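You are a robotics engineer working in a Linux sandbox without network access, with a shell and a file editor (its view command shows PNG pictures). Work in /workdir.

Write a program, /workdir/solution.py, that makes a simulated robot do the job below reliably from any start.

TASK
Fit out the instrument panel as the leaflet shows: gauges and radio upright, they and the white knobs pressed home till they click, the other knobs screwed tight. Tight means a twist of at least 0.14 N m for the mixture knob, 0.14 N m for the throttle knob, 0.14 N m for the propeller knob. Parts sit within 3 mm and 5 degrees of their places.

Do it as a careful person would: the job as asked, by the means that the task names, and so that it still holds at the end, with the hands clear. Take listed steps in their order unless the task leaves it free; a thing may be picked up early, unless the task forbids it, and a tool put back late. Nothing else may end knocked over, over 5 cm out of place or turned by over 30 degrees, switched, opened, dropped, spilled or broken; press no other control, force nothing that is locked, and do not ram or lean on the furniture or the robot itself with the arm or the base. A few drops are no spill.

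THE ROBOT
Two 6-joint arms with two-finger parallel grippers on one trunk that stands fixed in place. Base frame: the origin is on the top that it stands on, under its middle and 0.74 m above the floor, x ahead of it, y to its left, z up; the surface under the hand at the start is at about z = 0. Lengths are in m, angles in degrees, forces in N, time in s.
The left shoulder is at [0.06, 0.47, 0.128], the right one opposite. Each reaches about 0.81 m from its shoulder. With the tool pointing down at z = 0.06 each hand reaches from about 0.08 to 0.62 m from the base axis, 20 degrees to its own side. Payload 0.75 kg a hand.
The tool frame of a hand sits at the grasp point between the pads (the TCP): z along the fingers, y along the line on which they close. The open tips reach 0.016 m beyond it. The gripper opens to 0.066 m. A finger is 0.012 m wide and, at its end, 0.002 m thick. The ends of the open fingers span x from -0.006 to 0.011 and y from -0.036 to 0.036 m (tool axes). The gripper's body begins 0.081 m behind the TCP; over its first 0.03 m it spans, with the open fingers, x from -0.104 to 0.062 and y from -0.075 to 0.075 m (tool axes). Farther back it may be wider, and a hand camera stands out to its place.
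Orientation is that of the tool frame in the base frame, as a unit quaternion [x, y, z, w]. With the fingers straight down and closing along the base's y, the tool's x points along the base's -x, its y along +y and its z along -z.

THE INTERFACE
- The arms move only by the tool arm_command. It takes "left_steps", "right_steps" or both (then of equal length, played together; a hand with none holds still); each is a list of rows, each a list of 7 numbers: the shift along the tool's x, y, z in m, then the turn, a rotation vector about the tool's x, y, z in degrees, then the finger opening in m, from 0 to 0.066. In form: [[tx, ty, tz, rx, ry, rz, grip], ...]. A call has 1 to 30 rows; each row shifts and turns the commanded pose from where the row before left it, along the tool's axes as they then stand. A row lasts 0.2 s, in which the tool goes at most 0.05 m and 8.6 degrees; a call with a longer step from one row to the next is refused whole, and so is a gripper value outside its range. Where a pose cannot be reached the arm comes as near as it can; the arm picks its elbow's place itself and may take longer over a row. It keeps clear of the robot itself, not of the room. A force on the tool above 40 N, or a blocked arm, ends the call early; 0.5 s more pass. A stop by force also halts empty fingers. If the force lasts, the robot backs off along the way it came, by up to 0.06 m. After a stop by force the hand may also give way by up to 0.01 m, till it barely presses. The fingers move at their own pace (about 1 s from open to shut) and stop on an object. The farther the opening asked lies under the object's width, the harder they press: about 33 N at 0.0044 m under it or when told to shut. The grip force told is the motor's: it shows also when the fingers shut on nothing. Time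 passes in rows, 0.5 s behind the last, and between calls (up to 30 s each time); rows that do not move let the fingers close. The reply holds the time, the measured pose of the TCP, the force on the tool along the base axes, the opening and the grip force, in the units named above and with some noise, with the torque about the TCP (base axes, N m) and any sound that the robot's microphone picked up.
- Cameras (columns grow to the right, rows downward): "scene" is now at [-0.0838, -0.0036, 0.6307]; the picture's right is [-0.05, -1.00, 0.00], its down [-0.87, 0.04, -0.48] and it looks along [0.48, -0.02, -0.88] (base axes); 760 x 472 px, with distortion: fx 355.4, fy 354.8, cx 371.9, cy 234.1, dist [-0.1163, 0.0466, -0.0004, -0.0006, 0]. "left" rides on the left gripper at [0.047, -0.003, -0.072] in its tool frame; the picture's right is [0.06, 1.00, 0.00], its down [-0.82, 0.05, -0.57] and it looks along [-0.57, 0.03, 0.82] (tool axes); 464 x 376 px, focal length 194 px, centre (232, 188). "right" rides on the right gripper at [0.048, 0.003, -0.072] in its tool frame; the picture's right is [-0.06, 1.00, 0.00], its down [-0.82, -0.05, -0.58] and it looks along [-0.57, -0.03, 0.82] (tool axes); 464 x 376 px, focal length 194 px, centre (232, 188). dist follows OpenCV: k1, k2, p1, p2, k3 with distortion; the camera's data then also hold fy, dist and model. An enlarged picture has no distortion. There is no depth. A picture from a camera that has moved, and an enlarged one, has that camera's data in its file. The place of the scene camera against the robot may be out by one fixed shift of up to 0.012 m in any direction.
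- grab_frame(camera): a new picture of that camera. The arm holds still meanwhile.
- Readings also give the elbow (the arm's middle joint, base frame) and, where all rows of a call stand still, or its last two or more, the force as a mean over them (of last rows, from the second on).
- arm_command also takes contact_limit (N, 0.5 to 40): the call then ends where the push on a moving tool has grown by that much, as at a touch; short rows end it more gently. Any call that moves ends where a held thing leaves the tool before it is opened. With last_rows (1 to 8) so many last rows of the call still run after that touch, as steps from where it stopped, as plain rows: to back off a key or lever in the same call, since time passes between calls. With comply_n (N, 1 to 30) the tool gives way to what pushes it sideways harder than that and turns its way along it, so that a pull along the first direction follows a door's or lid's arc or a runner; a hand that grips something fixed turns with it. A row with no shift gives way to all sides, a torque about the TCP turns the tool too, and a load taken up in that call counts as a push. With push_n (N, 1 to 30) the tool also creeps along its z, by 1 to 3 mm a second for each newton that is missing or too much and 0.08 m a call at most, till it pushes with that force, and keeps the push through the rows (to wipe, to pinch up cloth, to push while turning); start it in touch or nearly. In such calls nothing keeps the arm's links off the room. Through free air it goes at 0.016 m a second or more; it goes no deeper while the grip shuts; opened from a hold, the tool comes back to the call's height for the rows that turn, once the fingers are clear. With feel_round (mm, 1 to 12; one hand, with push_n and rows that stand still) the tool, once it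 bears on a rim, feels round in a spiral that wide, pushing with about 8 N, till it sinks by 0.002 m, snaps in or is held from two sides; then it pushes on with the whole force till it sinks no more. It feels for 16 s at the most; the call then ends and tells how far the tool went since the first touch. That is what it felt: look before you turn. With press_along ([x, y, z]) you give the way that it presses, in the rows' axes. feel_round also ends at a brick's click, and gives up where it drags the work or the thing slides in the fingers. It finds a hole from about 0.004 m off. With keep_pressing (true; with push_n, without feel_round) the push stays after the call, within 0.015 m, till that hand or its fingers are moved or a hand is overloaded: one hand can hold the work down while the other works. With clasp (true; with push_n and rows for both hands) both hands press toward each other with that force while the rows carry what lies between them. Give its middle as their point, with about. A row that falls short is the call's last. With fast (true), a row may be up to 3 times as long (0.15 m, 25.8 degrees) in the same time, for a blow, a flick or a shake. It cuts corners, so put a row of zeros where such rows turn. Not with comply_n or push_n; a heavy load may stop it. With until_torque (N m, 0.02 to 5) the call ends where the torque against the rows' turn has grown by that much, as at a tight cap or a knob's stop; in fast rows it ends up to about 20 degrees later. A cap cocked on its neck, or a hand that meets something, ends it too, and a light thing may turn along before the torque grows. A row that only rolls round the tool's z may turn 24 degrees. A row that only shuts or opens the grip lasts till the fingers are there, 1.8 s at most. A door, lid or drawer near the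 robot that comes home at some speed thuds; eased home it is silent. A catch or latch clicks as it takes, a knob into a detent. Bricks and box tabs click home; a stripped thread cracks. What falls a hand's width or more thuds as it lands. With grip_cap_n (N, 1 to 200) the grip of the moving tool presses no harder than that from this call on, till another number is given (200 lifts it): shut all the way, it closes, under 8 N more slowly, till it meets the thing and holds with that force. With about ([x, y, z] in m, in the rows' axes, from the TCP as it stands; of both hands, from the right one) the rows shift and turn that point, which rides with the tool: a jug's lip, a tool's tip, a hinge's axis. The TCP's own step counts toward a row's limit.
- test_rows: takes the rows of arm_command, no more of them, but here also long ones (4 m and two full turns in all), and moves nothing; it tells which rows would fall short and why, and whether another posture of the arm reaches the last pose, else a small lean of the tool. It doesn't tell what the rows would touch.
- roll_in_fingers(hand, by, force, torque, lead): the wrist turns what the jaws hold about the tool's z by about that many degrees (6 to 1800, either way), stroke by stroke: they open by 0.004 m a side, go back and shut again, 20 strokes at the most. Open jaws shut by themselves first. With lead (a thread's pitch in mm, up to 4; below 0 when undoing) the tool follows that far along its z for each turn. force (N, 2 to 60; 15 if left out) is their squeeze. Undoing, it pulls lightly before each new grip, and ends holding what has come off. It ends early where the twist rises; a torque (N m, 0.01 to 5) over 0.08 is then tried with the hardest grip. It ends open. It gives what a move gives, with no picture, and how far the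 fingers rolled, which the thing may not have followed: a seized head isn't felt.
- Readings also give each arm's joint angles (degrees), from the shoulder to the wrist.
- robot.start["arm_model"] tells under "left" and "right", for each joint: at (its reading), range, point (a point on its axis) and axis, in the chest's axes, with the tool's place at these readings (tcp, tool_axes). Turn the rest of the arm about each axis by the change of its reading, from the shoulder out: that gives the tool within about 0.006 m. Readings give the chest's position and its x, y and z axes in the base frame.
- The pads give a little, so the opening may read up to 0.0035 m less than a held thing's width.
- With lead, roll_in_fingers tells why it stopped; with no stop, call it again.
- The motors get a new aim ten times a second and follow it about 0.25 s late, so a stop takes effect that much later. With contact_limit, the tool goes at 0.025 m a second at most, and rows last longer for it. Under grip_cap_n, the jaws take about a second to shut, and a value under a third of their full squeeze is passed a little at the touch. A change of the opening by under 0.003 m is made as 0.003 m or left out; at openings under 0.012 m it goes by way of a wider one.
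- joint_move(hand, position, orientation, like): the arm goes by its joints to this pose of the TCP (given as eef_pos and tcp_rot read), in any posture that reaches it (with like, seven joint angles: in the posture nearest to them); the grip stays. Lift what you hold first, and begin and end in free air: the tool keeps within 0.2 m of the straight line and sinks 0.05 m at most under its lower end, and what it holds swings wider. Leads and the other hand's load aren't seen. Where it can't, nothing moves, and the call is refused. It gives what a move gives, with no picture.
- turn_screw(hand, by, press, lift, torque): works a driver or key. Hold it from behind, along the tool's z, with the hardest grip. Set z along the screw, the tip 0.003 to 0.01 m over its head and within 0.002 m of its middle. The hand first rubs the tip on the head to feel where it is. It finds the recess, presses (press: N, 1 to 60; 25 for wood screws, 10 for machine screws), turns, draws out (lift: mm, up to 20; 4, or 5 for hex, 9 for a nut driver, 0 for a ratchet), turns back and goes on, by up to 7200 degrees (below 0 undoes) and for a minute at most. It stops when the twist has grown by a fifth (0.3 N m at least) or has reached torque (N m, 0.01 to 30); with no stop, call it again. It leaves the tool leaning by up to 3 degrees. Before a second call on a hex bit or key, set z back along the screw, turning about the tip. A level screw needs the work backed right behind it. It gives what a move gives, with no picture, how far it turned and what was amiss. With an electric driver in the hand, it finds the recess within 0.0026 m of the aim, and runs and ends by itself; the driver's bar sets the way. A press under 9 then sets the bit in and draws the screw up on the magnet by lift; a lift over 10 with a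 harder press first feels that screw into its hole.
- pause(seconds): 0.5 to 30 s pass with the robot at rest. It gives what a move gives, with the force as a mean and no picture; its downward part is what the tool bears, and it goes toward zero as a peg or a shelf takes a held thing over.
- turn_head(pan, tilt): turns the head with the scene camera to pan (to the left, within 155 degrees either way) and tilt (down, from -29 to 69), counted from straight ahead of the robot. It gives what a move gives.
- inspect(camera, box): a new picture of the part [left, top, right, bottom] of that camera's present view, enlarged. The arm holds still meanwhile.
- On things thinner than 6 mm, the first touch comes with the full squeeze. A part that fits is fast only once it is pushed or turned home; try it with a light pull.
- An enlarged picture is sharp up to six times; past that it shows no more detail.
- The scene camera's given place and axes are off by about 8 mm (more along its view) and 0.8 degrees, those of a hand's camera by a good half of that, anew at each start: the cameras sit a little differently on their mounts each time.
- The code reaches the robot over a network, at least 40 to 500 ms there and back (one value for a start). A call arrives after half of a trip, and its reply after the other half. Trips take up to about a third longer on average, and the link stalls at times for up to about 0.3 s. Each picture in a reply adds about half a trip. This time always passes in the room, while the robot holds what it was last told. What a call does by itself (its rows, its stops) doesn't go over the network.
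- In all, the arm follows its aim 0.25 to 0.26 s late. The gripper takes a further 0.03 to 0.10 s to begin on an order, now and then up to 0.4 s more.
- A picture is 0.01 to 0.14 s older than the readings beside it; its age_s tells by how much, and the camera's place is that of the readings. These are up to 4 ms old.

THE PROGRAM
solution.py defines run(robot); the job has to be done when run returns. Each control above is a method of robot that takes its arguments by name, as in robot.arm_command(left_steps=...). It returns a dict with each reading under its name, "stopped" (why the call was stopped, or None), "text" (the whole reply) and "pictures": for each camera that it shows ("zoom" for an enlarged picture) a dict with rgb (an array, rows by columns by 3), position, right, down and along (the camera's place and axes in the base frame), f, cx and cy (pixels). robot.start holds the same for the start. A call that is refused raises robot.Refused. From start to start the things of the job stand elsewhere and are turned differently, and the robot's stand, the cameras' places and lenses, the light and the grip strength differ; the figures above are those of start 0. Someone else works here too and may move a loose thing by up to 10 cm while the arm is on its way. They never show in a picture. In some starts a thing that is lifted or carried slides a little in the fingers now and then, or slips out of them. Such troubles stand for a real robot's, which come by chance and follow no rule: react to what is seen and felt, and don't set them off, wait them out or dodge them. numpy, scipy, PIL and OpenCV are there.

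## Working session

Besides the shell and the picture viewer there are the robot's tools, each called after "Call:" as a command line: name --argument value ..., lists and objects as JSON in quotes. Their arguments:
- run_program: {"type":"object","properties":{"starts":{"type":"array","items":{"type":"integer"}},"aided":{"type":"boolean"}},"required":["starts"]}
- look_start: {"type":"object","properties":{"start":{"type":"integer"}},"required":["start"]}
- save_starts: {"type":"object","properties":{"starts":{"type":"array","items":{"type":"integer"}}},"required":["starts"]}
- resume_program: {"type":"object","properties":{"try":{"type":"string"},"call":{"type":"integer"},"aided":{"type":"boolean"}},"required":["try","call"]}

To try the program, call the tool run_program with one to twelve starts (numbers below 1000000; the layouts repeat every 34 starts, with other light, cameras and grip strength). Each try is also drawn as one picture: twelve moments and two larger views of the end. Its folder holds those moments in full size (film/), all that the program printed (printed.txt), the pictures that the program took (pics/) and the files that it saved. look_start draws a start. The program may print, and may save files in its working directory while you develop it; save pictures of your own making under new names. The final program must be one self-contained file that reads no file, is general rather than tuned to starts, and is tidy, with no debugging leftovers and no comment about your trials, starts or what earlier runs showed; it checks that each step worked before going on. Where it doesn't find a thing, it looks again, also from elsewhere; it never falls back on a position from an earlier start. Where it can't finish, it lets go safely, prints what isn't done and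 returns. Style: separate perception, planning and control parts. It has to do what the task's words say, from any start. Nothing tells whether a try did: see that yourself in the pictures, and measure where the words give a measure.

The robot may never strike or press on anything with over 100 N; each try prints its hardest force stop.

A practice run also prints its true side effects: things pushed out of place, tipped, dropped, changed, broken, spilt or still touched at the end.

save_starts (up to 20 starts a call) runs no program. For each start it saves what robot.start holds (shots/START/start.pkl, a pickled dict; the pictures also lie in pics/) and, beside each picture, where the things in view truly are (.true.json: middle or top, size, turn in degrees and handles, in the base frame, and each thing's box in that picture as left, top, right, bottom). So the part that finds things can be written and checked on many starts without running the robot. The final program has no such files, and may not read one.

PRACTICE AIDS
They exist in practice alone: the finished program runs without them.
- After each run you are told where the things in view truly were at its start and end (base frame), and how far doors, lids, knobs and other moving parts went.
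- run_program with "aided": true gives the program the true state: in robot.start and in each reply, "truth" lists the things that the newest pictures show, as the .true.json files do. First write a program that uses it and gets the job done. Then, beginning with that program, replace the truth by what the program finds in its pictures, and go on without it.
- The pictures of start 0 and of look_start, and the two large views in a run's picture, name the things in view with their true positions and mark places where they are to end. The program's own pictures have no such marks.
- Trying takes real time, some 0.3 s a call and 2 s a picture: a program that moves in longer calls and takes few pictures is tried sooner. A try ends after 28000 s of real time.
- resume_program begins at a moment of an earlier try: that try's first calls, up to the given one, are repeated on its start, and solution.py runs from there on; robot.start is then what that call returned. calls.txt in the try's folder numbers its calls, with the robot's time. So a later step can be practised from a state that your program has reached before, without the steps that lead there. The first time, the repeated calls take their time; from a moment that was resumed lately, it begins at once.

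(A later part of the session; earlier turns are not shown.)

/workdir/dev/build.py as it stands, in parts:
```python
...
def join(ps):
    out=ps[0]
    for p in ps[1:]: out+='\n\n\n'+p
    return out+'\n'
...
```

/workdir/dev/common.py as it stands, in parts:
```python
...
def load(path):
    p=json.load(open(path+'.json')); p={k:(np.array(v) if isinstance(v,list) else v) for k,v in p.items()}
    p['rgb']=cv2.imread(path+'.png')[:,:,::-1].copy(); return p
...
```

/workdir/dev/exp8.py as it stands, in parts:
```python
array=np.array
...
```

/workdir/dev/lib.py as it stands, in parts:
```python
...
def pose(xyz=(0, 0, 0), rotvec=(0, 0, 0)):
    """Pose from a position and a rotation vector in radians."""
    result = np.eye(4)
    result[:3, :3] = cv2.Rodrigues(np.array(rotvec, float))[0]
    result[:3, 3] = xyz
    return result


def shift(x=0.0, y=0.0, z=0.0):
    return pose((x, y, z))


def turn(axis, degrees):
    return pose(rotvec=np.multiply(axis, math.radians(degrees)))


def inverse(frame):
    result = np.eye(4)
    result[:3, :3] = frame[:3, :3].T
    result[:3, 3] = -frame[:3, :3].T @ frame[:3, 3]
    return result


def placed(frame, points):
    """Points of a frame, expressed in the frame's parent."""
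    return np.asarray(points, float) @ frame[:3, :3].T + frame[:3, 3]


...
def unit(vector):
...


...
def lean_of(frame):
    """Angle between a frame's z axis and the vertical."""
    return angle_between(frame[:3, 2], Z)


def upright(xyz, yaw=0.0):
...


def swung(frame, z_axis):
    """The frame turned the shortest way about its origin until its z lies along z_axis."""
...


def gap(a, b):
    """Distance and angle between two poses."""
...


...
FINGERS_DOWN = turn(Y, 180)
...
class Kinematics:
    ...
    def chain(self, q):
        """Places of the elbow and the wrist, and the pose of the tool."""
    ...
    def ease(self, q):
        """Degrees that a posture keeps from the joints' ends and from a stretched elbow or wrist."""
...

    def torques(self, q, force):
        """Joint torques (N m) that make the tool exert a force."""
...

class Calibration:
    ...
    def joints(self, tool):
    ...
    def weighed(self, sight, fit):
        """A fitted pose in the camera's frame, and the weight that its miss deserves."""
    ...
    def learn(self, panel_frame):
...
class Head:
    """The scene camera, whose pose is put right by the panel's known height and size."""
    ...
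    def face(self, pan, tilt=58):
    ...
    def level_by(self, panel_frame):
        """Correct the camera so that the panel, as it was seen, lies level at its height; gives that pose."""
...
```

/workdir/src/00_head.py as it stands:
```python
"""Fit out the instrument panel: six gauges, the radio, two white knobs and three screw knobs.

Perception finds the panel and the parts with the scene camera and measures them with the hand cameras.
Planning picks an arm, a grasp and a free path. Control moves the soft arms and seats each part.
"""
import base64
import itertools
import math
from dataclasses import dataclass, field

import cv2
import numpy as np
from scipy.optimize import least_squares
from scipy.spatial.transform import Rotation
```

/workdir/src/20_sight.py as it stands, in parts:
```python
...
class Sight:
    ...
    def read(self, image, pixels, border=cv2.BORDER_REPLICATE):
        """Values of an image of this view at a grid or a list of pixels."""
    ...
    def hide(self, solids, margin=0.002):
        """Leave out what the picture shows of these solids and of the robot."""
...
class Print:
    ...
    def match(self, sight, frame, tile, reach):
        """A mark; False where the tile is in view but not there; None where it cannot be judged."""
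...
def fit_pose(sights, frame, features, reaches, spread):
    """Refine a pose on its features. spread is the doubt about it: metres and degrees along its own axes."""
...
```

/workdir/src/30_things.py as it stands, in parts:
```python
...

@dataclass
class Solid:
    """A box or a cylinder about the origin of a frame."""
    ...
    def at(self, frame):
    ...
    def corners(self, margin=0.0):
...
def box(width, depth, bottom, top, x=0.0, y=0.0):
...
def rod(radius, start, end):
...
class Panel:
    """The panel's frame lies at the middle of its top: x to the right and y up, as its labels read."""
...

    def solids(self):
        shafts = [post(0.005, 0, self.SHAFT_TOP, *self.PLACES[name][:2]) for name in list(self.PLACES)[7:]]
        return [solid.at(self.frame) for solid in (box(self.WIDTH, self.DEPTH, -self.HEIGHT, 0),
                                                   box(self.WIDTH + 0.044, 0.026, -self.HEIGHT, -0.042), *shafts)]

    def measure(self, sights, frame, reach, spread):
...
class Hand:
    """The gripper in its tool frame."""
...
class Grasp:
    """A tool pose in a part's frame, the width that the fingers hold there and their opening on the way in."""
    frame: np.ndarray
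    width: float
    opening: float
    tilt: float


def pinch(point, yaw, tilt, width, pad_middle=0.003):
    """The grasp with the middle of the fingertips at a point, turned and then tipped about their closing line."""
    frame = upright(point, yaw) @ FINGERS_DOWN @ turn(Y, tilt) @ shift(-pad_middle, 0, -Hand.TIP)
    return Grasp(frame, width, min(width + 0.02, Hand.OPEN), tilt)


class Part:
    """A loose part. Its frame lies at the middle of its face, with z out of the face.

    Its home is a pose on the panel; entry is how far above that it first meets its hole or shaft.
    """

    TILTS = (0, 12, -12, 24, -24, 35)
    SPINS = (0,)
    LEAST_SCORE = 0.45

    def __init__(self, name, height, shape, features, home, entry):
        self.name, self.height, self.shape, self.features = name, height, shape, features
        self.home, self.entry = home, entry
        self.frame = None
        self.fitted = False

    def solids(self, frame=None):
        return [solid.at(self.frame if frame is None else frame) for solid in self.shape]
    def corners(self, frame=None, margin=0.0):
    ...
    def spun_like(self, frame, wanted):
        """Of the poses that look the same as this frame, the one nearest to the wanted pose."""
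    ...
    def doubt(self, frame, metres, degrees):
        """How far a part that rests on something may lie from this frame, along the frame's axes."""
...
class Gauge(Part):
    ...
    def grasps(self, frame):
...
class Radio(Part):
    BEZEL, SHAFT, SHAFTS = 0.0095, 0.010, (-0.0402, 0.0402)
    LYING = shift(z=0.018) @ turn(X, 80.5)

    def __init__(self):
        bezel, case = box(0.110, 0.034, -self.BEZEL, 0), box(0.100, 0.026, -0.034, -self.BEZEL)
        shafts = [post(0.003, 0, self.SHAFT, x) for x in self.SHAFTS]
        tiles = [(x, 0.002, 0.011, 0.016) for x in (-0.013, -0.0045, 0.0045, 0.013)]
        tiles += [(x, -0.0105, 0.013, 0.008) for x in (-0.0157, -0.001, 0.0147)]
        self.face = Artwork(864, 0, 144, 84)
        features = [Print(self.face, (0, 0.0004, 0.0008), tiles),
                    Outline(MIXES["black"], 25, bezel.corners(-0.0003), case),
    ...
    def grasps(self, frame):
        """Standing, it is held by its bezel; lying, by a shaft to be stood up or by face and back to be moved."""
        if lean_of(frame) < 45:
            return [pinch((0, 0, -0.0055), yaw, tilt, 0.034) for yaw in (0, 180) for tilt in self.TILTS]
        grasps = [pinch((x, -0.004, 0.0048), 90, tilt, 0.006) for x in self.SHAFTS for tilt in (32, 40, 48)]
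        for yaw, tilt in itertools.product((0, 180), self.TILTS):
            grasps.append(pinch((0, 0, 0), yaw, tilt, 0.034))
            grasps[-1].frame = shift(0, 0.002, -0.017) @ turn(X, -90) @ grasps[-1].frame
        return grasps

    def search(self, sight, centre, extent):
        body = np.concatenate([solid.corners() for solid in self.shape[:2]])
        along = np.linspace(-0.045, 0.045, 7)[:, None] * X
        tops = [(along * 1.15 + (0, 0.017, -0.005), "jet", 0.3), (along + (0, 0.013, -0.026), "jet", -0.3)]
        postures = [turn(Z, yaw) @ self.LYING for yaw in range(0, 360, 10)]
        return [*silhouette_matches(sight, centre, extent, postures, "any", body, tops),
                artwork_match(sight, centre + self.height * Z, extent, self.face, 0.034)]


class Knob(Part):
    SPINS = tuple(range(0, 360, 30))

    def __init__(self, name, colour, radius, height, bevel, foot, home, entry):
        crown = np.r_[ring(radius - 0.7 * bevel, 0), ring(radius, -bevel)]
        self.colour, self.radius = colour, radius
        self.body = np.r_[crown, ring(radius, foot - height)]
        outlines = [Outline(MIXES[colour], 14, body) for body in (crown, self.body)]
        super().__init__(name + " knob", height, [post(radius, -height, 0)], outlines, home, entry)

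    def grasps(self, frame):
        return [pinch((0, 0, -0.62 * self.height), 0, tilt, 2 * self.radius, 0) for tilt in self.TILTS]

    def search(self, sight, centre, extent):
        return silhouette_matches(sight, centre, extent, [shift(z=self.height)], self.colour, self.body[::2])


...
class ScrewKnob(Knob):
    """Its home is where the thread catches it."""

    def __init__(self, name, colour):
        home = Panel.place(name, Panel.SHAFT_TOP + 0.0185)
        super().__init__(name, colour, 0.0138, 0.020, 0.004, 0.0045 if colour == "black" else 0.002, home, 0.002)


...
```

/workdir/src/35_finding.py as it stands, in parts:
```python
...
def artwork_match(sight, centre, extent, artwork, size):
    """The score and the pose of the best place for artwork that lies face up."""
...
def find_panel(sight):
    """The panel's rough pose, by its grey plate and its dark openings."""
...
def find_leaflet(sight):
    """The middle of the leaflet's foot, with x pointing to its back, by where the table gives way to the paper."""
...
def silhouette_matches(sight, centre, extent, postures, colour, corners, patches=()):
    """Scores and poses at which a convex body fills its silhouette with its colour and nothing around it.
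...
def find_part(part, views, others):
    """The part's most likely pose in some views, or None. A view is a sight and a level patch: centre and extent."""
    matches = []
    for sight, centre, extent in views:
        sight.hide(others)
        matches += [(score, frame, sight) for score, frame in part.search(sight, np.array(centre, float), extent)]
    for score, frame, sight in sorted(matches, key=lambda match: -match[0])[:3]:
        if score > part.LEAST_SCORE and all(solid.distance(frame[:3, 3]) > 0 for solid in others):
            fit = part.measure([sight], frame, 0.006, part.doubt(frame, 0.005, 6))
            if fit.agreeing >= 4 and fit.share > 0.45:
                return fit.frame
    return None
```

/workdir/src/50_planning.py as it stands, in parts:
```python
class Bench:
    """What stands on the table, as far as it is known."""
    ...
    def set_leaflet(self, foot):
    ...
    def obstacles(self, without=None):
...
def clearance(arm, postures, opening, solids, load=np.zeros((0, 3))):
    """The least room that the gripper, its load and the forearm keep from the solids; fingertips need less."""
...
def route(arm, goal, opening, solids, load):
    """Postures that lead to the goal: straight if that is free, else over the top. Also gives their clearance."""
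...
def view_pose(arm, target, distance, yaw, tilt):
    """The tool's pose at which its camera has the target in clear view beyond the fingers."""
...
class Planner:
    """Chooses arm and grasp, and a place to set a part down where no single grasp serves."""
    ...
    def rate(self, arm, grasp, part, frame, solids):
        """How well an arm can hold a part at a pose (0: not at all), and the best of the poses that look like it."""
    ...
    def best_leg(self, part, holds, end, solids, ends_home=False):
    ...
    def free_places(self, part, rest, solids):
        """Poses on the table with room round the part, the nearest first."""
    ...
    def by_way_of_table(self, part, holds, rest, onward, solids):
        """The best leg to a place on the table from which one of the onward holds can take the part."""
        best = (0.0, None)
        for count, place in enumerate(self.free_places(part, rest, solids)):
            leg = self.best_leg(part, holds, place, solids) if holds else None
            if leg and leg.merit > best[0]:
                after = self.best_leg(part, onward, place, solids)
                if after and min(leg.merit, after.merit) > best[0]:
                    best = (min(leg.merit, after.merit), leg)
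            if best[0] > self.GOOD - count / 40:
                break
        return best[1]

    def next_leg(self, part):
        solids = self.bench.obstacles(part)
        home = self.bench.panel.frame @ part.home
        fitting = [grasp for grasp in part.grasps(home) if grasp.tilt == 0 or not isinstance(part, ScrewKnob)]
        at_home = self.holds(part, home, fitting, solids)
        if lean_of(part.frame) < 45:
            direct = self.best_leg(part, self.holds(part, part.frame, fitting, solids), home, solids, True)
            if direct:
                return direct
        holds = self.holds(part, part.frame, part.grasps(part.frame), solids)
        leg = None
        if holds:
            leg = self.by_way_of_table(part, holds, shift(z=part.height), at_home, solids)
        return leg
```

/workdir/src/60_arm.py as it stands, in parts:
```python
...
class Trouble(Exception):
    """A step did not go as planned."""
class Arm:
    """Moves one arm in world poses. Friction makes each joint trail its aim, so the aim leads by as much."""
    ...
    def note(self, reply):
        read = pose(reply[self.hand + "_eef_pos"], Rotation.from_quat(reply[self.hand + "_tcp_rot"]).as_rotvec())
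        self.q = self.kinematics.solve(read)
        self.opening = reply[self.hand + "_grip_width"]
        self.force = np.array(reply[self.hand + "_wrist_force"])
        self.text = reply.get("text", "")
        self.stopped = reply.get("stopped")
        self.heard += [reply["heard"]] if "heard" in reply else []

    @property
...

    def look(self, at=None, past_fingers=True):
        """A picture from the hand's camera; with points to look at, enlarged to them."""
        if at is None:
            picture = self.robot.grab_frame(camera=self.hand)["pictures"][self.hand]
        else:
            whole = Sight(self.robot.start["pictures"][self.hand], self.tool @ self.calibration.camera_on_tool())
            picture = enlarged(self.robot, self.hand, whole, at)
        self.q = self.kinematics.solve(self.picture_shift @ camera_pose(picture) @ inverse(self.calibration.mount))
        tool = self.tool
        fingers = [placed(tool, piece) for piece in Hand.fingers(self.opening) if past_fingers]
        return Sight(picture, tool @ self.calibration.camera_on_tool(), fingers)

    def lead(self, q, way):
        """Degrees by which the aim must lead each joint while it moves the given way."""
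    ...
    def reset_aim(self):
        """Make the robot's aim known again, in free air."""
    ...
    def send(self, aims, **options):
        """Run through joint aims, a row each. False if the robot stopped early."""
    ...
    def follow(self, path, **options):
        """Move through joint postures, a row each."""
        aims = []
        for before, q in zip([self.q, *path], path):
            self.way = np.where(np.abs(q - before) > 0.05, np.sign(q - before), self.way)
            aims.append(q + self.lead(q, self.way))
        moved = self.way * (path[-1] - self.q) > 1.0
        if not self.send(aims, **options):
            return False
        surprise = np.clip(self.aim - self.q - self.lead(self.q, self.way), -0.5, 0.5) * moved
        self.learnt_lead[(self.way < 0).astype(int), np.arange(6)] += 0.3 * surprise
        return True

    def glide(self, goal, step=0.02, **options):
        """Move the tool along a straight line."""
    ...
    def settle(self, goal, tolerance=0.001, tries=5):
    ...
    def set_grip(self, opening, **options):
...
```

View /workdir/tmp/m.png

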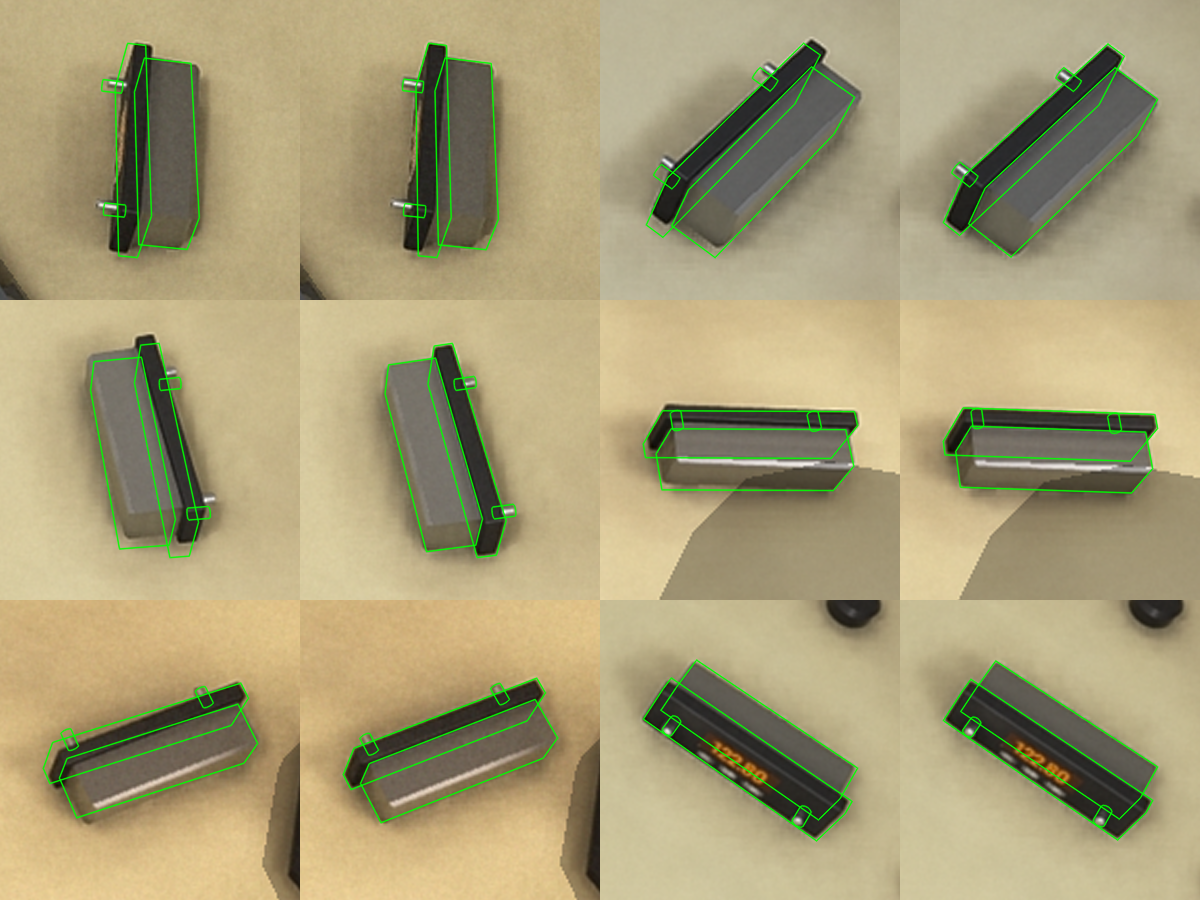

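```bash
cd /workdir; python3 - <<'E'
s=open('src/35_finding.py').read()
a=s.index("    for score, frame, sight in sorted(matches")
s=s[:a]+'''    best = (0.0, None)
    for score, frame, sight in sorted(matches, key=lambda match: -match[0])[:5]:
        if score > 0.45 and all(solid.distance(frame[:3, 3]) > 0 for solid in others):
            fit = part.measure([sight], frame, 0.006, part.doubt(frame, 0.005, 6))
            if fit.agreeing >= 4 and fit.share > 0.45 and score + fit.share > best[0]:
                best = (score + fit.share, fit.frame)
    return best[1]
'''
open('src/35_finding.py','w').write(s)
s=open('src/30_things.py').read()
s=s.replace("    LEAST_SCORE = 0.45\n","")
s=s.replace('''        return [*silhouette_matches(sight, centre, extent, postures, "any", body, tops),
                artwork_match(sight, centre + self.height * Z, extent, self.face, 0.034)]
''','''        lying = silhouette_matches(sight, centre, extent, postures, "any", body, tops)[:1]
        return [*lying, artwork_match(sight, centre + self.height * Z, extent, self.face, 0.034)]
''')
open('src/30_things.py','w').write(s)

s=open('src/60_arm.py').read()
s=s.replace('''        self.heard += [reply["heard"]] if "heard" in reply else []
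''','''        self.heard += [str(reply["heard"])] if "heard" in reply else []
''').replace('''        self.force = np.array(reply[self.hand + "_wrist_force"])
        self.text = reply.get("text", "")
''','')
s=s.replace('''    def look(self, at=None, past_fingers=True):''','''    def solids(self):
        elbow, wrist, tool = self.kinematics.chain(self.q)
        return [rod(0.065, self.kinematics.shoulder, elbow), rod(0.05, elbow, wrist), rod(0.1, wrist, tool[:3, 3])]

    def look(self, at=None, past_fingers=True):''')
s+='''
    def travel(self, goal, solids, load=np.zeros((0, 3))):
        """Move through free air to a pose; load is the corners of what is held, in the tool's frame."""
        room, path = route(self, self.calibration.joints(goal), max(self.opening, self.grip), solids, load)
        if room < 0.002:
            raise Trouble(f"the {self.hand} arm has no free way")
        if not self.follow(path):
            raise Trouble(f"the {self.hand} arm was stopped: {self.stopped}")
        if gap(self.tool, goal)[0] > 0.012:
            self.reset_aim()
            self.glide(goal)

    def rise(self, height):
        return self.glide(shift(z=height) @ self.tool)

    def press(self, q, force):
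        """Press straight down from a posture with so many newtons."""
        return self.send([q + self.lead(q, self.way) + self.kinematics.torques(q, -force * Z) / self.STIFFNESS])

    def relax(self):
        """Stop pushing against what the tool touches."""
        self.send([self.q + self.lead(self.q, self.way) / 2])

    def twist(self, angle, step=23.0, **options):
        """Roll the tool about its z until its last joint stands at that angle. False if it stopped early."""
        by = angle - self.kinematics.sense * self.aim[5]
        count = math.ceil(abs(by) / step) or 1
        rows = [[0.0] * 5 + [by / count, self.grip]] * count
        self.note(self.robot.arm_command(**{self.hand + "_steps": rows}, **options))
        self.aim = self.q.copy() if self.stopped else np.r_[self.aim[:5], self.kinematics.sense * angle]
        return not self.stopped

    @property
    def twist_angle(self):
        return self.kinematics.sense * self.q[5]
'''
s=s.replace('''            aims.append(q + self.lead(q, self.way))
''','''            aims.append(np.clip(q + self.lead(q, self.way), *(self.kinematics.limits + (2, -2)).T))
''')
open('src/60_arm.py','w').write(s)

s=open('src/50_planning.py').read()
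s=s.replace('''        leg = None
        if holds:
            leg = self.by_way_of_table(part, holds, shift(z=part.height), at_home, solids)
        return leg
''','''        if lean_of(part.frame) < 45:
            return self.by_way_of_table(part, holds, part.standing, at_home, solids)
        righting = [hold for hold in holds if hold[1].rights]
        leg = self.by_way_of_table(part, righting, part.standing, at_home, solids)
        if leg is None:
            onward = [(arm, grasp, 100, None) for arm in self.arms for grasp in part.grasps(part.frame) if grasp.rights]
            leg = self.by_way_of_table(part, [hold for hold in holds if not hold[1].rights], part.lying, onward, solids)
        return leg
''')
s=s.replace('''        for count, place in enumerate(self.free_places(part, rest, solids)):
            leg = self.best_leg(part, holds, place, solids) if holds else None
''','''        for count, place in enumerate(self.free_places(part, rest, solids) if holds and onward else ()):
            leg = self.best_leg(part, holds, place, solids)
''')
s=s.replace('''@dataclass
class Leg:''','''def good_view(arms, target, solids):
    """An arm and a tool pose for a steep, open view of a point, or None."""
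    views = []
    for arm, yaw, tilt in itertools.product(arms, range(0, 360, 45), (-20, 0, 20, 35)):
        tool = view_pose(arm, target, 0.22, yaw, tilt)
        q, eye = arm.calibration.joints(tool), placed(tool, arm.calibration.mount[:3, 3])
        if arm.kinematics.ease(q) > 3 and clearance(arm, [q], Hand.OPEN, solids) > 0.02:
            views.append((unit(eye - target)[2], arm, tool))
    return max(views, key=lambda view: view[0])[1:] if views else None


@dataclass
class Leg:''')
open('src/50_planning.py','w').write(s)

s=open('src/30_things.py').read()
s=s.replace('''    """A tool pose in a part's frame, the width that the fingers hold there and their opening on the way in."""
    frame: np.ndarray
    width: float
    opening: float
    tilt: float
''','''    """A tool pose in a part's frame, the width that the fingers hold there and their opening on the way in."""
    frame: np.ndarray
    width: float
    opening: float
    tilt: float
    rights: bool = False  # It can take the part off its side and stand it face up.
''')
s=s.replace('''def pinch(point, yaw, tilt, width, pad_middle=0.003):''','''def pinch(point, yaw, tilt, width, pad_middle=0.003, rights=False):''')
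s=s.replace("min(width + 0.02, Hand.OPEN), tilt)","min(width + 0.02, Hand.OPEN), tilt, rights)")
s=s.replace("90, tilt, 0.006) for x in self.SHAFTS for tilt in (32, 40, 48)]","90, tilt, 0.006, rights=True)\n                  for x in self.SHAFTS for tilt in (32, 40, 48)]")
s=s.replace('''        self.home, self.entry = home, entry
''','''        self.home, self.entry = home, entry
        self.standing = shift(z=height)
''')
s=s.replace("    LYING = shift(z=0.018) @ turn(X, 80.5)\n","    lying = shift(z=0.018) @ turn(X, 80.5)\n").replace("self.LYING","self.lying")
s=s.replace("[shift(z=self.height)], self.colour","[self.standing], self.colour")
open('src/30_things.py','w').write(s)
E
cat > src/70_scout.py <<'E'
# ======================================================================================
# Control: looking round, handling the parts, and the job as a whole
# ======================================================================================

class Scout:
    """Takes the cameras where they can see, and keeps the bench's knowledge fresh."""

    PATCHES = [(np.array([x, y, 0.0]), (0.36, 0.5)) for x in (0.12, 0.47) for y in (-0.44, 0, 0.44)]

    def __init__(self, robot, arms, bench):
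        self.head, self.arms, self.bench = Head(robot), arms, bench
        bench.panel.frame = find_panel(self.head.sight(robot.start["pictures"]["scene"]))

    def park(self, but=None):
        for arm in self.arms:
            aside = shift(0.27, math.copysign(0.5, arm.kinematics.shoulder[1]), 0.3) @ FINGERS_DOWN
            if arm is not but and gap(arm.tool, aside)[0] > 0.05:
                arm.travel(aside, self.bench.obstacles() + [Bench.CLUTTER])

    def bring(self, arm, goal):
        """Take an empty hand to a pose, with the other arm out of the way."""
        self.park(but=arm)
        arm.travel(goal, self.bench.obstacles() + [Bench.CLUTTER])

    def find_fixtures(self):
        self.park()
        panel, spread = self.bench.panel, (0.01, 0.01, 0.015, 1, 1, 3)
        for pan in (0, 15, -15):
            whole = self.head.face(pan)
            panel.frame = find_panel(whole)
            fit = panel.measure([self.head.look(panel.solids()[0].corners(0.02))], panel.frame, 0.015, spread)
            if fit.agreeing >= 15:
                panel.frame = self.head.level_by(fit.frame)
                score, foot = find_leaflet(whole)
                if score > 0.3:
                    self.bench.set_leaflet(foot)
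                    return
        raise Trouble("the panel and the leaflet were not both found")

    def calibrate(self, arm):
        """Learn the arm's errors from views of the panel with the wrist in different postures."""
        panel, calibration, shoulder = self.bench.panel, arm.calibration, arm.kinematics.shoulder
        for twist, tilt in ((0, 0), (90, -20), (90, 20), (-90, 20), (-90, -20), (45, 10), (-45, 10), (0, 20)):
            for aside in np.arange(0, 0.2, 0.02):
                target = panel.frame[:3, 3] + math.copysign(aside, shoulder[1]) * Y
                bearing = math.degrees(math.atan2(*(target - shoulder)[1::-1]))
                tool = view_pose(arm, target, 0.19, bearing + twist, tilt)
                q = calibration.joints(tool)
                if arm.kinematics.ease(q) > 3 and clearance(arm, [q], Hand.OPEN, self.bench.obstacles()) > 0.02:
                    self.bring(arm, tool)
                    self.learn_from_view(arm)
                    break
            if len(calibration.panel_views) == 5:
                return
        raise Trouble(f"the {arm.hand} hand's camera does not see the panel")

    def learn_from_view(self, arm):
        panel, calibration, sight = self.bench.panel, arm.calibration, arm.look()
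        fit = panel.measure([sight], panel.frame, 0.015 if calibration.panel_views else 0.03,
                            (0.012, 0.012, 0.008, 2, 2, 2))
        if fit.agreeing >= 8 and fit.share > 0.7:
            sight.clear[:] = 1
            tips = fit_pose([sight], arm.tool, [Hand.tips(arm.opening)], (0.008, 0.003, 0.001), (0.005,) * 3 + (1,) * 3)
            calibration.panel_views.append((arm.q, *calibration.weighed(sight, fit)))
            calibration.tip_views.append(calibration.weighed(sight, tips))
            calibration.learn(panel.frame)

    def survey(self):
        """Find the loose parts anew with the scene camera."""
        self.park()
        self.head.face(0)
        views = [(self.head.look(box(*extent, 0, 0.05).at(pose(centre)).corners()), centre, extent)
                 for centre, extent in self.PATCHES]
        loose = [part for part in self.bench.parts if not part.fitted]
        for part in loose:
            part.frame = None
        arms = [solid for arm in self.arms for solid in arm.solids()]
        for part in loose:
            part.frame = find_part(part, views, self.bench.solids() + arms)

    def sweep(self, part):
        """Look for a part with the hands' cameras, first where the panel hides the table from the head."""
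        panel = self.bench.panel.frame
        behind = [placed(panel, (x, Panel.DEPTH / 2 + 0.03, -Panel.HEIGHT)) for x in (0.11, 0, -0.11)]
        elsewhere = [np.array([x, y, 0]) for y in (-0.56, -0.34, -0.12, 0.12, 0.34, 0.56) for x in (0.1, 0.3, 0.5)]
        for target in behind + elsewhere:
            view = good_view(self.arms, target, self.bench.obstacles())
            if view:
                self.bring(*view)
                sight = view[0].look()
                for missing in self.bench.parts:
                    if missing.frame is None:
                        missing.frame = find_part(missing, [(sight, target, (0.28, 0.28))], self.bench.solids())
                if part.frame is not None:
                    return
        raise Trouble(f"the {part.name} is nowhere to be seen")

    def locate(self, part):
        if part.frame is None:
            self.survey()
        if part.frame is None:
            self.sweep(part)

    def panel_seen_by(self, arm, load=()):
        """The panel's pose as this hand's camera has it from here, which cancels the arm's own error."""
        sight, panel = arm.look(), self.bench.panel
        sight.hide([solid for part in self.bench.parts if part.fitted for solid in part.solids()] + list(load))
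        return panel.measure([sight], panel.frame, 0.002, (0.001,) * 3 + (0.15,) * 3).frame
E
cat > src/75_carry.py <<'E'
class Carry:
    """One leg with one part, from picking it up to letting go of it."""

    # Sideways offsets at which a part is offered again when it does not go in.
    TRIALS = [(0, 0), (0, 0), (0.001, 0), (-0.001, 0), (0, 0.001), (0, -0.001)]

    def __init__(self, part, leg, scout):
        self.part, self.leg, self.scout = part, leg, scout
        self.arm, self.grasp, self.bench = leg.arm, leg.grasp, scout.bench
        self.held = None  # The part's pose in the tool's frame.

    def run(self):
        if self.approach():
            self.pick_up()
            if not self.leg.ends_home:
                self.put_down(self.leg.end)
            elif isinstance(self.part, ScrewKnob):
                self.screw_on()
            else:
                self.snap_in()

    def approach(self):
        """Bring the hand over the part. False if the part has moved so far that the plan is void."""
        arm, part, start = self.arm, self.part, self.leg.start
        arm.grip = self.grasp.opening
        self.scout.bring(arm, shift(z=Planner.LIFT) @ start @ self.grasp.frame)
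        under = np.r_[start[:2, 3], part.corners(start)[:, 2].min()]
        part.frame = find_part(part, [(arm.look(), under, (0.26, 0.26))], self.bench.solids(part))
        if part.frame is None:
            raise Trouble(f"the {part.name} is no longer where it was seen")
        part.frame = part.spun_like(part.frame, start)
        distance, angle = gap(part.frame, start)
        return distance < 0.015 and angle < 12

    def measure(self, frame, reach, spread):
        """The part's pose near a frame, from an enlarged picture."""
        fit = self.part.measure([self.arm.look(self.part.corners(frame, 0.004 + reach))], frame, reach, spread)
        if fit.agreeing < 4 or fit.share < 0.4:
            raise Trouble(f"the {self.part.name} is not where the hand expects it")
        return fit.frame

    def pick_up(self):
        arm, part, grasp = self.arm, self.part, self.grasp
        arm.glide(part.frame @ grasp.frame @ shift(z=-0.022))
        frame, part.frame = part.frame, None
        part.frame = self.measure(frame, 0.004, part.loose_doubt)
        arm.glide(part.frame @ grasp.frame, 0.01)
        if arm.settle(part.frame @ grasp.frame, 0.001, 3) > 0.004:
            raise Trouble(f"the fingers do not get round the {part.name}")
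        arm.set_grip(0)
        self.held = inverse(arm.tool) @ part.frame
        self.check_grip()
        self.regauge()
        arm.rise(Planner.LIFT)
        self.check_grip()

    def check_grip(self):
        if not -0.0052 < self.arm.opening - self.grasp.width < 0.004:
            self.held, self.part.frame = None, None
            raise Trouble(f"the fingers do not hold the {self.part.name}")

    def regauge(self):
        """Measure how the part sits in the fingers now."""
        self.check_grip()
        frame = self.measure(self.arm.tool @ self.held, 0.005, self.part.loose_doubt)
        self.held = inverse(self.arm.tool) @ frame

    def tool_for(self, frame, above=0.0):
        """The tool's pose that has the held part at that height over a frame."""
        goal = shift(z=above) @ frame @ inverse(self.held)
        if self.arm.kinematics.ease(self.arm.calibration.joints(goal)) < -4:
            raise Trouble(f"the {self.part.name} has turned too far in the fingers")
        return goal

    def carry_over(self, frame, above):
        solids = self.bench.obstacles(self.part) + [Bench.CLUTTER]
        self.arm.travel(self.tool_for(frame, above), solids, self.part.corners(self.held))
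        self.regauge()

    def let_go(self):
        arm = self.arm
        self.part.frame, self.held = arm.tool @ self.held, None
        arm.relax()
        arm.set_grip(self.grasp.opening, grip_cap_n=200)
        arm.rise(Planner.LIFT)
        arm.reset_aim()

    def put_down(self, place):
        self.carry_over(place, 0.05)
        self.arm.glide(self.tool_for(place, 0.008))
        self.regauge()
        self.arm.glide(self.tool_for(place, -0.002), 0.004)
        self.let_go()
        self.part.frame = place

    def line_up(self, offset):
        """Hold the part just over its hole or shaft; gives its home as seen from here."""
        arm, part = self.arm, self.part
        on_panel = inverse(self.bench.panel.frame) @ self.leg.end
        for _ in range(3):
            home = self.scout.panel_seen_by(arm, part.solids(arm.tool @ self.held)) @ shift(*offset) @ on_panel
            goal = self.tool_for(home, part.entry + 0.004)
            if gap(arm.tool, goal)[0] > 0.004:
                arm.glide(goal, 0.008)
            arm.settle(goal, 0.0006)
            self.regauge()
            if np.linalg.norm((arm.tool @ self.held - home)[:2, 3]) < 0.0007:
                break
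        return home

    def height_over(self, home):
        return (self.arm.tool @ self.held - home)[2, 3]

    def snap_in(self):
        arm, part = self.arm, self.part
        self.carry_over(self.leg.end, part.entry + 0.02)
        arm.heard.clear()
        for offset in self.TRIALS:
            home = self.line_up(offset)
            arm.glide(self.tool_for(home, part.entry - 0.008), 0.004)
            self.regauge()
            if self.height_over(home) < part.entry - 0.003:
                break
            arm.glide(self.tool_for(home, part.entry + 0.008), 0.008)
            self.regauge()
        else:
            raise Trouble(f"the {part.name} does not go in")
        arm.glide(self.tool_for(home), 0.006)
        self.press_till_click()
        self.let_go()
        part.fitted = True
        for _ in range(2):
            if self.sits_home():
                return
            self.press_on_face()
        if not self.sits_home():
            raise Trouble(f"the {part.name} does not click home")

    def clicked(self):
        return any("snap" in sound or "click" in sound for sound in self.arm.heard)

    def press_till_click(self):
        here = self.arm.q.copy()
        for force in (8, 15, 22, 29, 36):
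            if self.clicked() or not self.arm.press(here, force):
                break

    def sits_home(self):
        """Whether the part has clicked and is seen at its place."""
        home = self.scout.panel_seen_by(self.arm) @ inverse(self.bench.panel.frame) @ self.leg.end
        self.part.frame = self.measure(home, 0.005, self.part.loose_doubt)
        distance, angle = gap(self.part.frame, home)
        return self.clicked() and distance < 0.003 and angle < 4

    def press_on_face(self):
        """Press the part with the shut fingertips."""
        arm, touch = self.arm, self.part.frame @ self.grasp.frame
        touch[:3, 3] += self.part.frame[:3, 3] + 0.002 * Z - placed(touch, (0.003, 0, Hand.TIP))
        arm.set_grip(0)
        arm.glide(shift(z=0.008) @ touch)
        arm.glide(shift(z=-0.003) @ touch, 0.004)
        self.press_till_click()
        arm.relax()
        arm.rise(0.05)
        arm.set_grip(self.grasp.opening)
        arm.reset_aim()

    def screw_on(self):
        arm, part = self.arm, self.part
        self.carry_over(self.leg.end, part.entry + 0.02)
        for offset in self.TRIALS:
            home = self.line_up(offset)
            if self.thread_catches(home):
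                break
            arm.glide(self.tool_for(home, part.entry + 0.008), 0.008)
            self.regauge()
        else:
            raise Trouble(f"the {part.name} does not catch its thread")
        part.fitted = True
        tight = self.run_down(home)
        self.let_go()
        if not tight:
            raise Trouble(f"the {part.name} does not get tight")

    def thread_catches(self, home):
        """Press the knob on, turn it and try it with a light pull."""
        arm = self.arm
        arm.glide(self.tool_for(home, -0.005), 0.003)
        arm.twist(160, until_torque=0.15)
        self.check_grip()
        pressed = arm.tool
        arm.glide(shift(z=0.009) @ pressed, 0.003)
        self.regauge()
        return self.height_over(home) < 0.004

    def run_down(self, home):
        """Turn the knob stroke by stroke with a light grip, then firmly against its stop. True once it is tight."""
        arm, sunk = self.arm, 0.0
        arm.relax()
        for _ in range(16):
            self.regrip(home, sunk, -160, 15)
            start = arm.twist_angle
            at_stop = not arm.twist(160, until_torque=0.12)
            sunk += ScrewKnob.PITCH * (arm.twist_angle - start) / 360
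            if at_stop:
                self.regrip(home, sunk, min(arm.twist_angle, 120), 200)
                if not arm.twist(arm.twist_angle + 14, 0.5, until_torque=0.3) and "torque" in arm.stopped:
                    return True
        return False

    def regrip(self, home, sunk, angle, squeeze):
        """Open the fingers, roll them to an angle, centre them on the knob and shut them again."""
        arm = self.arm
        arm.set_grip(self.grasp.width + 0.011)
        arm.twist(angle)
        goal = swung(arm.tool, -Z)
        goal[:3, 3] = placed(home, self.grasp.frame[:3, 3]) - sunk * Z
        arm.settle(goal, 0.0015, 2)
        arm.set_grip(0, grip_cap_n=squeeze)
        self.held = inverse(arm.tool) @ home @ shift(z=-sunk)
        self.check_grip()

    def give_up(self, planner):
        """After trouble: stand what is held on the table, and take the hand clear."""
        arm, part = self.arm, self.part
        arm.relax()
        if self.held is not None and arm.opening > self.grasp.width - 0.0052 and not part.fitted:
            arm.rise(max(0.0, 0.1 - part.corners(arm.tool @ self.held)[:, 2].min()))
            arm.reset_aim()
            part.frame = arm.tool @ self.held
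            place = planner.place_for(part, arm, replace(self.grasp, frame=inverse(self.held)))
            if place is not None:
                arm.travel(self.tool_for(place, 0.05), self.bench.obstacles(part), part.corners(self.held))
                arm.glide(self.tool_for(place, -0.002), 0.008)
            self.let_go()
        else:
            arm.set_grip(self.grasp.opening, grip_cap_n=200)
            arm.rise(max(0.0, 0.12 - arm.tool[2, 3]))
            arm.reset_aim()
        if not part.fitted:
            part.frame = None
E
cat > src/80_job.py <<'E'
class Job:
    TRIES = 10

    def __init__(self, robot):
        self.robot = robot
        self.arms = [Arm(robot, hand) for hand in ("left", "right")]
        self.bench = Bench([arm.kinematics.shoulder for arm in self.arms])
        self.scout = Scout(robot, self.arms, self.bench)
        self.planner = Planner(self.bench, self.arms)

    def prepare(self):
        for arm in self.arms:
            arm.reset_aim()
        self.scout.find_fixtures()
        self.scout.survey()
        for arm in self.arms:
            self.scout.calibrate(arm)

    def fit(self, part):
        """Carry a part leg by leg until it is home. Gives what is amiss, or None."""
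        amiss = "it keeps moving"
        for _ in range(self.TRIES):
            carry = None
            try:
                self.scout.locate(part)
                leg = self.planner.next_leg(part)
                if leg is None:
                    part.frame = None
                    raise Trouble(f"no hand can take the {part.name}")
                carry = Carry(part, leg, self.scout)
                carry.run()
                amiss = None if part.fitted else amiss
            except Trouble as trouble:
                amiss = str(trouble)
                print("Trouble:", amiss)
                if carry:
                    carry.give_up(self.planner)
            if part.fitted:
                break
        return amiss

    def work(self):
        self.prepare()
        for part in self.bench.parts:
            amiss = self.fit(part)
            print(f"Not done: the {part.name}: {amiss}" if amiss else f"Fitted the {part.name}")
        self.scout.park()


def run(robot):
    Job(robot).work()
E
python3 - <<'E'
s=open('/workdir/src/30_things.py').read()
s=s.replace('''    SPINS = (0,)
''','''    SPINS = (0,)
    loose_doubt = (0.003, 0.003, 0.003, 3, 3, 3)
''')
s=s.replace('''    SPINS = tuple(range(0, 360, 30))
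''','''    SPINS = tuple(range(0, 360, 30))
    loose_doubt = (0.002, 0.002, 0.001, 0.1, 0.1, 0.01)
''')
s=s.replace('''    """Its home is where the thread catches it."""
''','''    """Its home is where the thread catches it."""

    PITCH = 0.001
''')
open('/workdir/src/30_things.py','w').write(s)
s=open('/workdir/src/00_head.py').read()
s=s.replace("import dataclass, field","import dataclass, replace")
open('/workdir/src/00_head.py','w').write(s)
s=open('/workdir/src/50_planning.py').read()
s=s.replace('''    def next_leg(''','''    def place_for(self, part, arm, grasp):
        """The nearest place at which an arm can set down the part that it holds, or None."""
        solids = self.bench.obstacles(part)
        for place in self.free_places(part, part.standing if lean_of(part.frame) < 45 else part.lying, solids):
            merit, spun = self.rate(arm, grasp, part, place, solids)
            if merit > 12:
                return spun
        return None

    def next_leg(''')
open('/workdir/src/50_planning.py','w').write(s)
E
cd dev; python3 build.py; cat > t_plan.py <<'E'
from rl import *
import time,json
PAN=pickle.load(open('panels.pkl','rb'))
class Rb: pass
def world(s):
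    st=pickle.load(open(f'/workdir/shots/{s}/start.pkl','rb')); r=Rb(); r.start=st
    arms=[Arm(r,h) for h in('left','right')]; B=Bench([a.kinematics.shoulder for a in arms]); T={}
    for f in glob.glob(f'/workdir/shots/{s}/pics/*.true.json'):
        j=json.load(open(f)); j=j if isinstance(j,list) else j['things']
        for t in j: T[(t['name'],tuple(t['centre']))]=t
    T=list(T.values()); h=Head(None); h.whole=h.sight(st['pictures']['scene']); B.panel.frame=swung(find_panel(h.whole),Z)
    lf=[t for t in T if t['name']=='leaflet'][0]; B.set_leaflet(upright((*lf['centre'][:2],0),lf['yaw']+90)@shift(-0.095))
    W=[t for t in T if t['name']=='radio knob']
    for p in B.parts:
        t=W.pop() if isinstance(p,PushKnob) and W else ([t for t in T if t['name'].startswith(p.name) and 'radio knob'!=t['name']]+[None])[0]
        if t: p.frame=upright((*t['centre'][:2],0),t['yaw'] if len(p.SPINS)==1 else 0)@(shift(0,-0.012)@p.lying if p.name=='radio' else p.standing)
    return arms,B
if __name__=='__main__':
  for s in map(int,sys.argv[1:]):
    arms,B=world(s); pl=Planner(B,arms); out=[]; t0=time.time()
    for p in B.parts:
        o=p.name[:4]+':'
        for k in range(4):
            if p.frame is None: o+='?'; break
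            leg=pl.next_leg(p)
            if leg is None: o+='NONE'; break
            o+='%s%d(%d)'%(leg.arm.hand[0],leg.grasp.tilt,leg.merit); p.frame=leg.end
            if leg.ends_home: break
        p.frame=B.panel.frame@p.home; p.fitted=True; out.append(o)
    print(s,' '.join(out),round(time.time()-t0),flush=True)
E
(python3 t_plan.py $(seq 0 2 33) > ../tmp/p0.txt &  python3 t_plan.py $(seq 1 2 33) > ../tmp/p1.txt; wait); cat ../tmp/p0.txt ../tmp/p1.txt
```

```text
0 airs:l0(27) hori:l12(24) alti:l24(19) turn:NONE head:l0(26) clim:l-24(23) radi:r40(20)r0(26) volu:r-24(24) tuni:r0(29) mixt:r12(24)r0(28) prop:r0(30) thro:r0(30) 3
2 airs:l0(27) hori:l0(27) alti:l0(27) turn:l0(27) head:l0(27) clim:l0(26) radi:r32(26)l24(17) volu:r-24(23)l-24(23) tuni:r35(24) mixt:r0(30) prop:r12(29)l0(30) thro:l-12(21)l0(26) 4
4 airs:l0(27) hori:l0(27) alti:l-12(25) turn:l0(27) head:l0(27) clim:l0(27) radi:r40(25)r-12(24) volu:r24(25) tuni:r0(29) mixt:r0(27) prop:r0(30) thro:r0(30) 2
6 airs:l0(27) hori:l0(27) alti:l-12(25) turn:l0(27) head:l0(27) clim:l0(27) radi:r32(27)r0(24) volu:r-12(27) tuni:r0(29) mixt:r0(30) prop:r0(26) thro:r0(30) 2
8 airs:l12(22) hori:l-12(25) alti:l0(19)l24(22) turn:l0(27) head:l0(25) clim:l12(21) radi:r40(26)r12(23) volu:r0(29) tuni:r0(29) mixt:r0(30) prop:r0(28) thro:r0(30) 2
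10 airs:l0(26) hori:l0(26) alti:l0(24)l12(24) turn:l0(27) head:l0(27) clim:l0(26) radi:r48(17)r0(26) volu:r12(27) tuni:r0(29) mixt:r0(30) prop:r0(30) thro:r0(30) 3
12 airs:l0(27) hori:l0(27) alti:l0(27) turn:l0(27) head:l-12(25) clim:l0(27) radi:r48(25)r-12(23) volu:r24(25) tuni:NONE mixt:r0(30) prop:r0(30) thro:r0(30) 2
14 airs:l0(27) hori:l0(26) alti:l24(27)l0(27) turn:l0(27) head:l0(27) clim:l0(27) radi:r48(19)r-24(21) volu:l0(29) tuni:r12(27) mixt:r0(30) prop:r0(30) thro:r0(30) 2
16 airs:l0(27) hori:l0(27) alti:l0(27) turn:l0(27) head:l0(27) clim:l0(27) radi:r40(26)r-12(24) volu:r-24(24) tuni:r0(29) mixt:r0(30) prop:r0(30) thro:r0(30) 2
18 airs:l-12(25) hori:l24(21) alti:r-12(24) turn:l0(27) head:r0(27) clim:l0(30)r35(18) radi:r0(30)r40(20)r0(26) volu:r0(29) tuni:r0(29) mixt:r0(30) prop:r0(30) thro:r0(30) 5
20 airs:l-24(23) hori:r-12(23) alti:r0(27) turn:l-12(25) head:l24(21) clim:r0(26) radi:r32(27)r0(26) volu:r24(26) tuni:r0(27) mixt:r0(30) prop:r0(30) thro:r0(30) 2
22 airs:l0(25) hori:l0(27) alti:l0(25) turn:l0(27) head:l0(27) clim:l0(27) radi:r32(27)l-24(20) volu:r35(20)l24(25) tuni:r35(24) mixt:l12(29)l0(30) prop:l12(26)l0(30) thro:l0(30) 4
24 airs:l0(27) hori:l0(27) alti:l0(27) turn:l0(27) head:l0(27) clim:l0(27) radi:r40(26)r-24(22) volu:l24(24) tuni:r12(27) mixt:r0(30) prop:r0(30) thro:r0(30) 2
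26 airs:l0(27) hori:l-12(25) alti:l24(21) turn:l0(27) head:l0(27) clim:l-24(22) radi:r48(25)r12(24) volu:NONE tuni:r0(29) mixt:r0(30) prop:r0(30) thro:r-24(28)r0(29) 2
28 airs:l0(27) hori:l0(27) alti:l0(27) turn:l0(27) head:l0(27) clim:l0(27) radi:r32(25)r-12(24) volu:r-24(23) tuni:r0(29) mixt:r0(30) prop:r0(30) thro:r0(30) 2
30 airs:l0(27) hori:l-12(25) alti:l24(22) turn:l0(27) head:l0(27) clim:l0(30)l12(24) radi:r0(30)r32(27)r24(22) volu:r0(29) tuni:r12(27) mixt:r0(29) prop:r0(28) thro:r0(30) 3
32 airs:l0(27) hori:l-12(25) alti:l24(21) turn:l0(27) head:l0(26) clim:r-12(25) radi:r32(18)r0(26) volu:r0(29) tuni:r0(29) mixt:r0(30) prop:r0(30) thro:r0(30) 3
1 airs:l-12(25) hori:l24(12) alti:l0(30)r35(20) turn:r0(27) head:l-24(23) clim:l0(30)r35(20) radi:r32(23)r0(26) volu:r0(29) tuni:r-12(26) mixt:r0(30) prop:r12(23)r0(25) thro:r0(30) 5
3 airs:l-12(25) hori:r-24(19) alti:l0(30)r-24(22) turn:l0(26) head:l-24(23) clim:l0(30)r35(18) radi:r0(30)r32(27)r0(26) volu:NONE tuni:r0(29) mixt:r0(30) prop:r0(30) thro:r0(30) 7
5 airs:l12(24) hori:l0(27) alti:l0(27) turn:l0(27) head:l0(27) clim:NONE radi:r48(25)r-12(24) volu:r-24(24) tuni:r12(26) mixt:r0(30) prop:r0(30) thro:r0(30) 2
7 airs:l0(27) hori:l12(23) alti:l24(17) turn:l0(27) head:l0(26) clim:l-24(22) radi:l40(21)r0(26) volu:r0(29) tuni:r12(27) mixt:r0(30) prop:r0(30) thro:r0(30) 2
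9 airs:l0(27) hori:l-12(25) alti:r-12(25) turn:l0(27) head:l0(27) clim:l12(23) radi:r48(25)r0(21) volu:NONE tuni:r0(29) mixt:NONE prop:r0(30) thro:r0(30) 2
11 airs:l0(27) hori:l0(27) alti:l0(27) turn:l0(27) head:l0(27) clim:l12(24) radi:r32(27)r-12(24) volu:r-24(24) tuni:r12(27) mixt:r0(30) prop:r0(30) thro:r0(26) 2
13 airs:l0(27) hori:l0(27) alti:l0(21) turn:l0(27) head:l0(27) clim:l0(27) radi:r32(27)r24(22) volu:r24(25) tuni:l-12(26) mixt:r0(30) prop:r0(30) thro:r0(30) 2
15 airs:l0(27) hori:l0(27) alti:l0(27) turn:l0(27) head:l0(27) clim:l0(27) radi:r40(20)r-12(24) volu:r35(24) tuni:r0(27) mixt:NONE prop:r0(30) thro:r0(30) 2Traceback (most recent call last):
  File "/workdir/dev/t_plan.py", line 20, in <module>
    arms,B=world(s); pl=Planner(B,arms); out=[]; t0=time.time()
           ~~~~~^^^
  File "/workdir/dev/t_plan.py", line 12, in world
    lf=[t for t in T if t['name']=='leaflet'][0]; B.set_leaflet(upright((*lf['centre'][:2],0),lf['yaw']+90)@shift(-0.095))
       ~~~~~~~~~~~~~~~~~~~~~~~~~~~~~~~~~~~~~~^^^
IndexError: list index out of range
```

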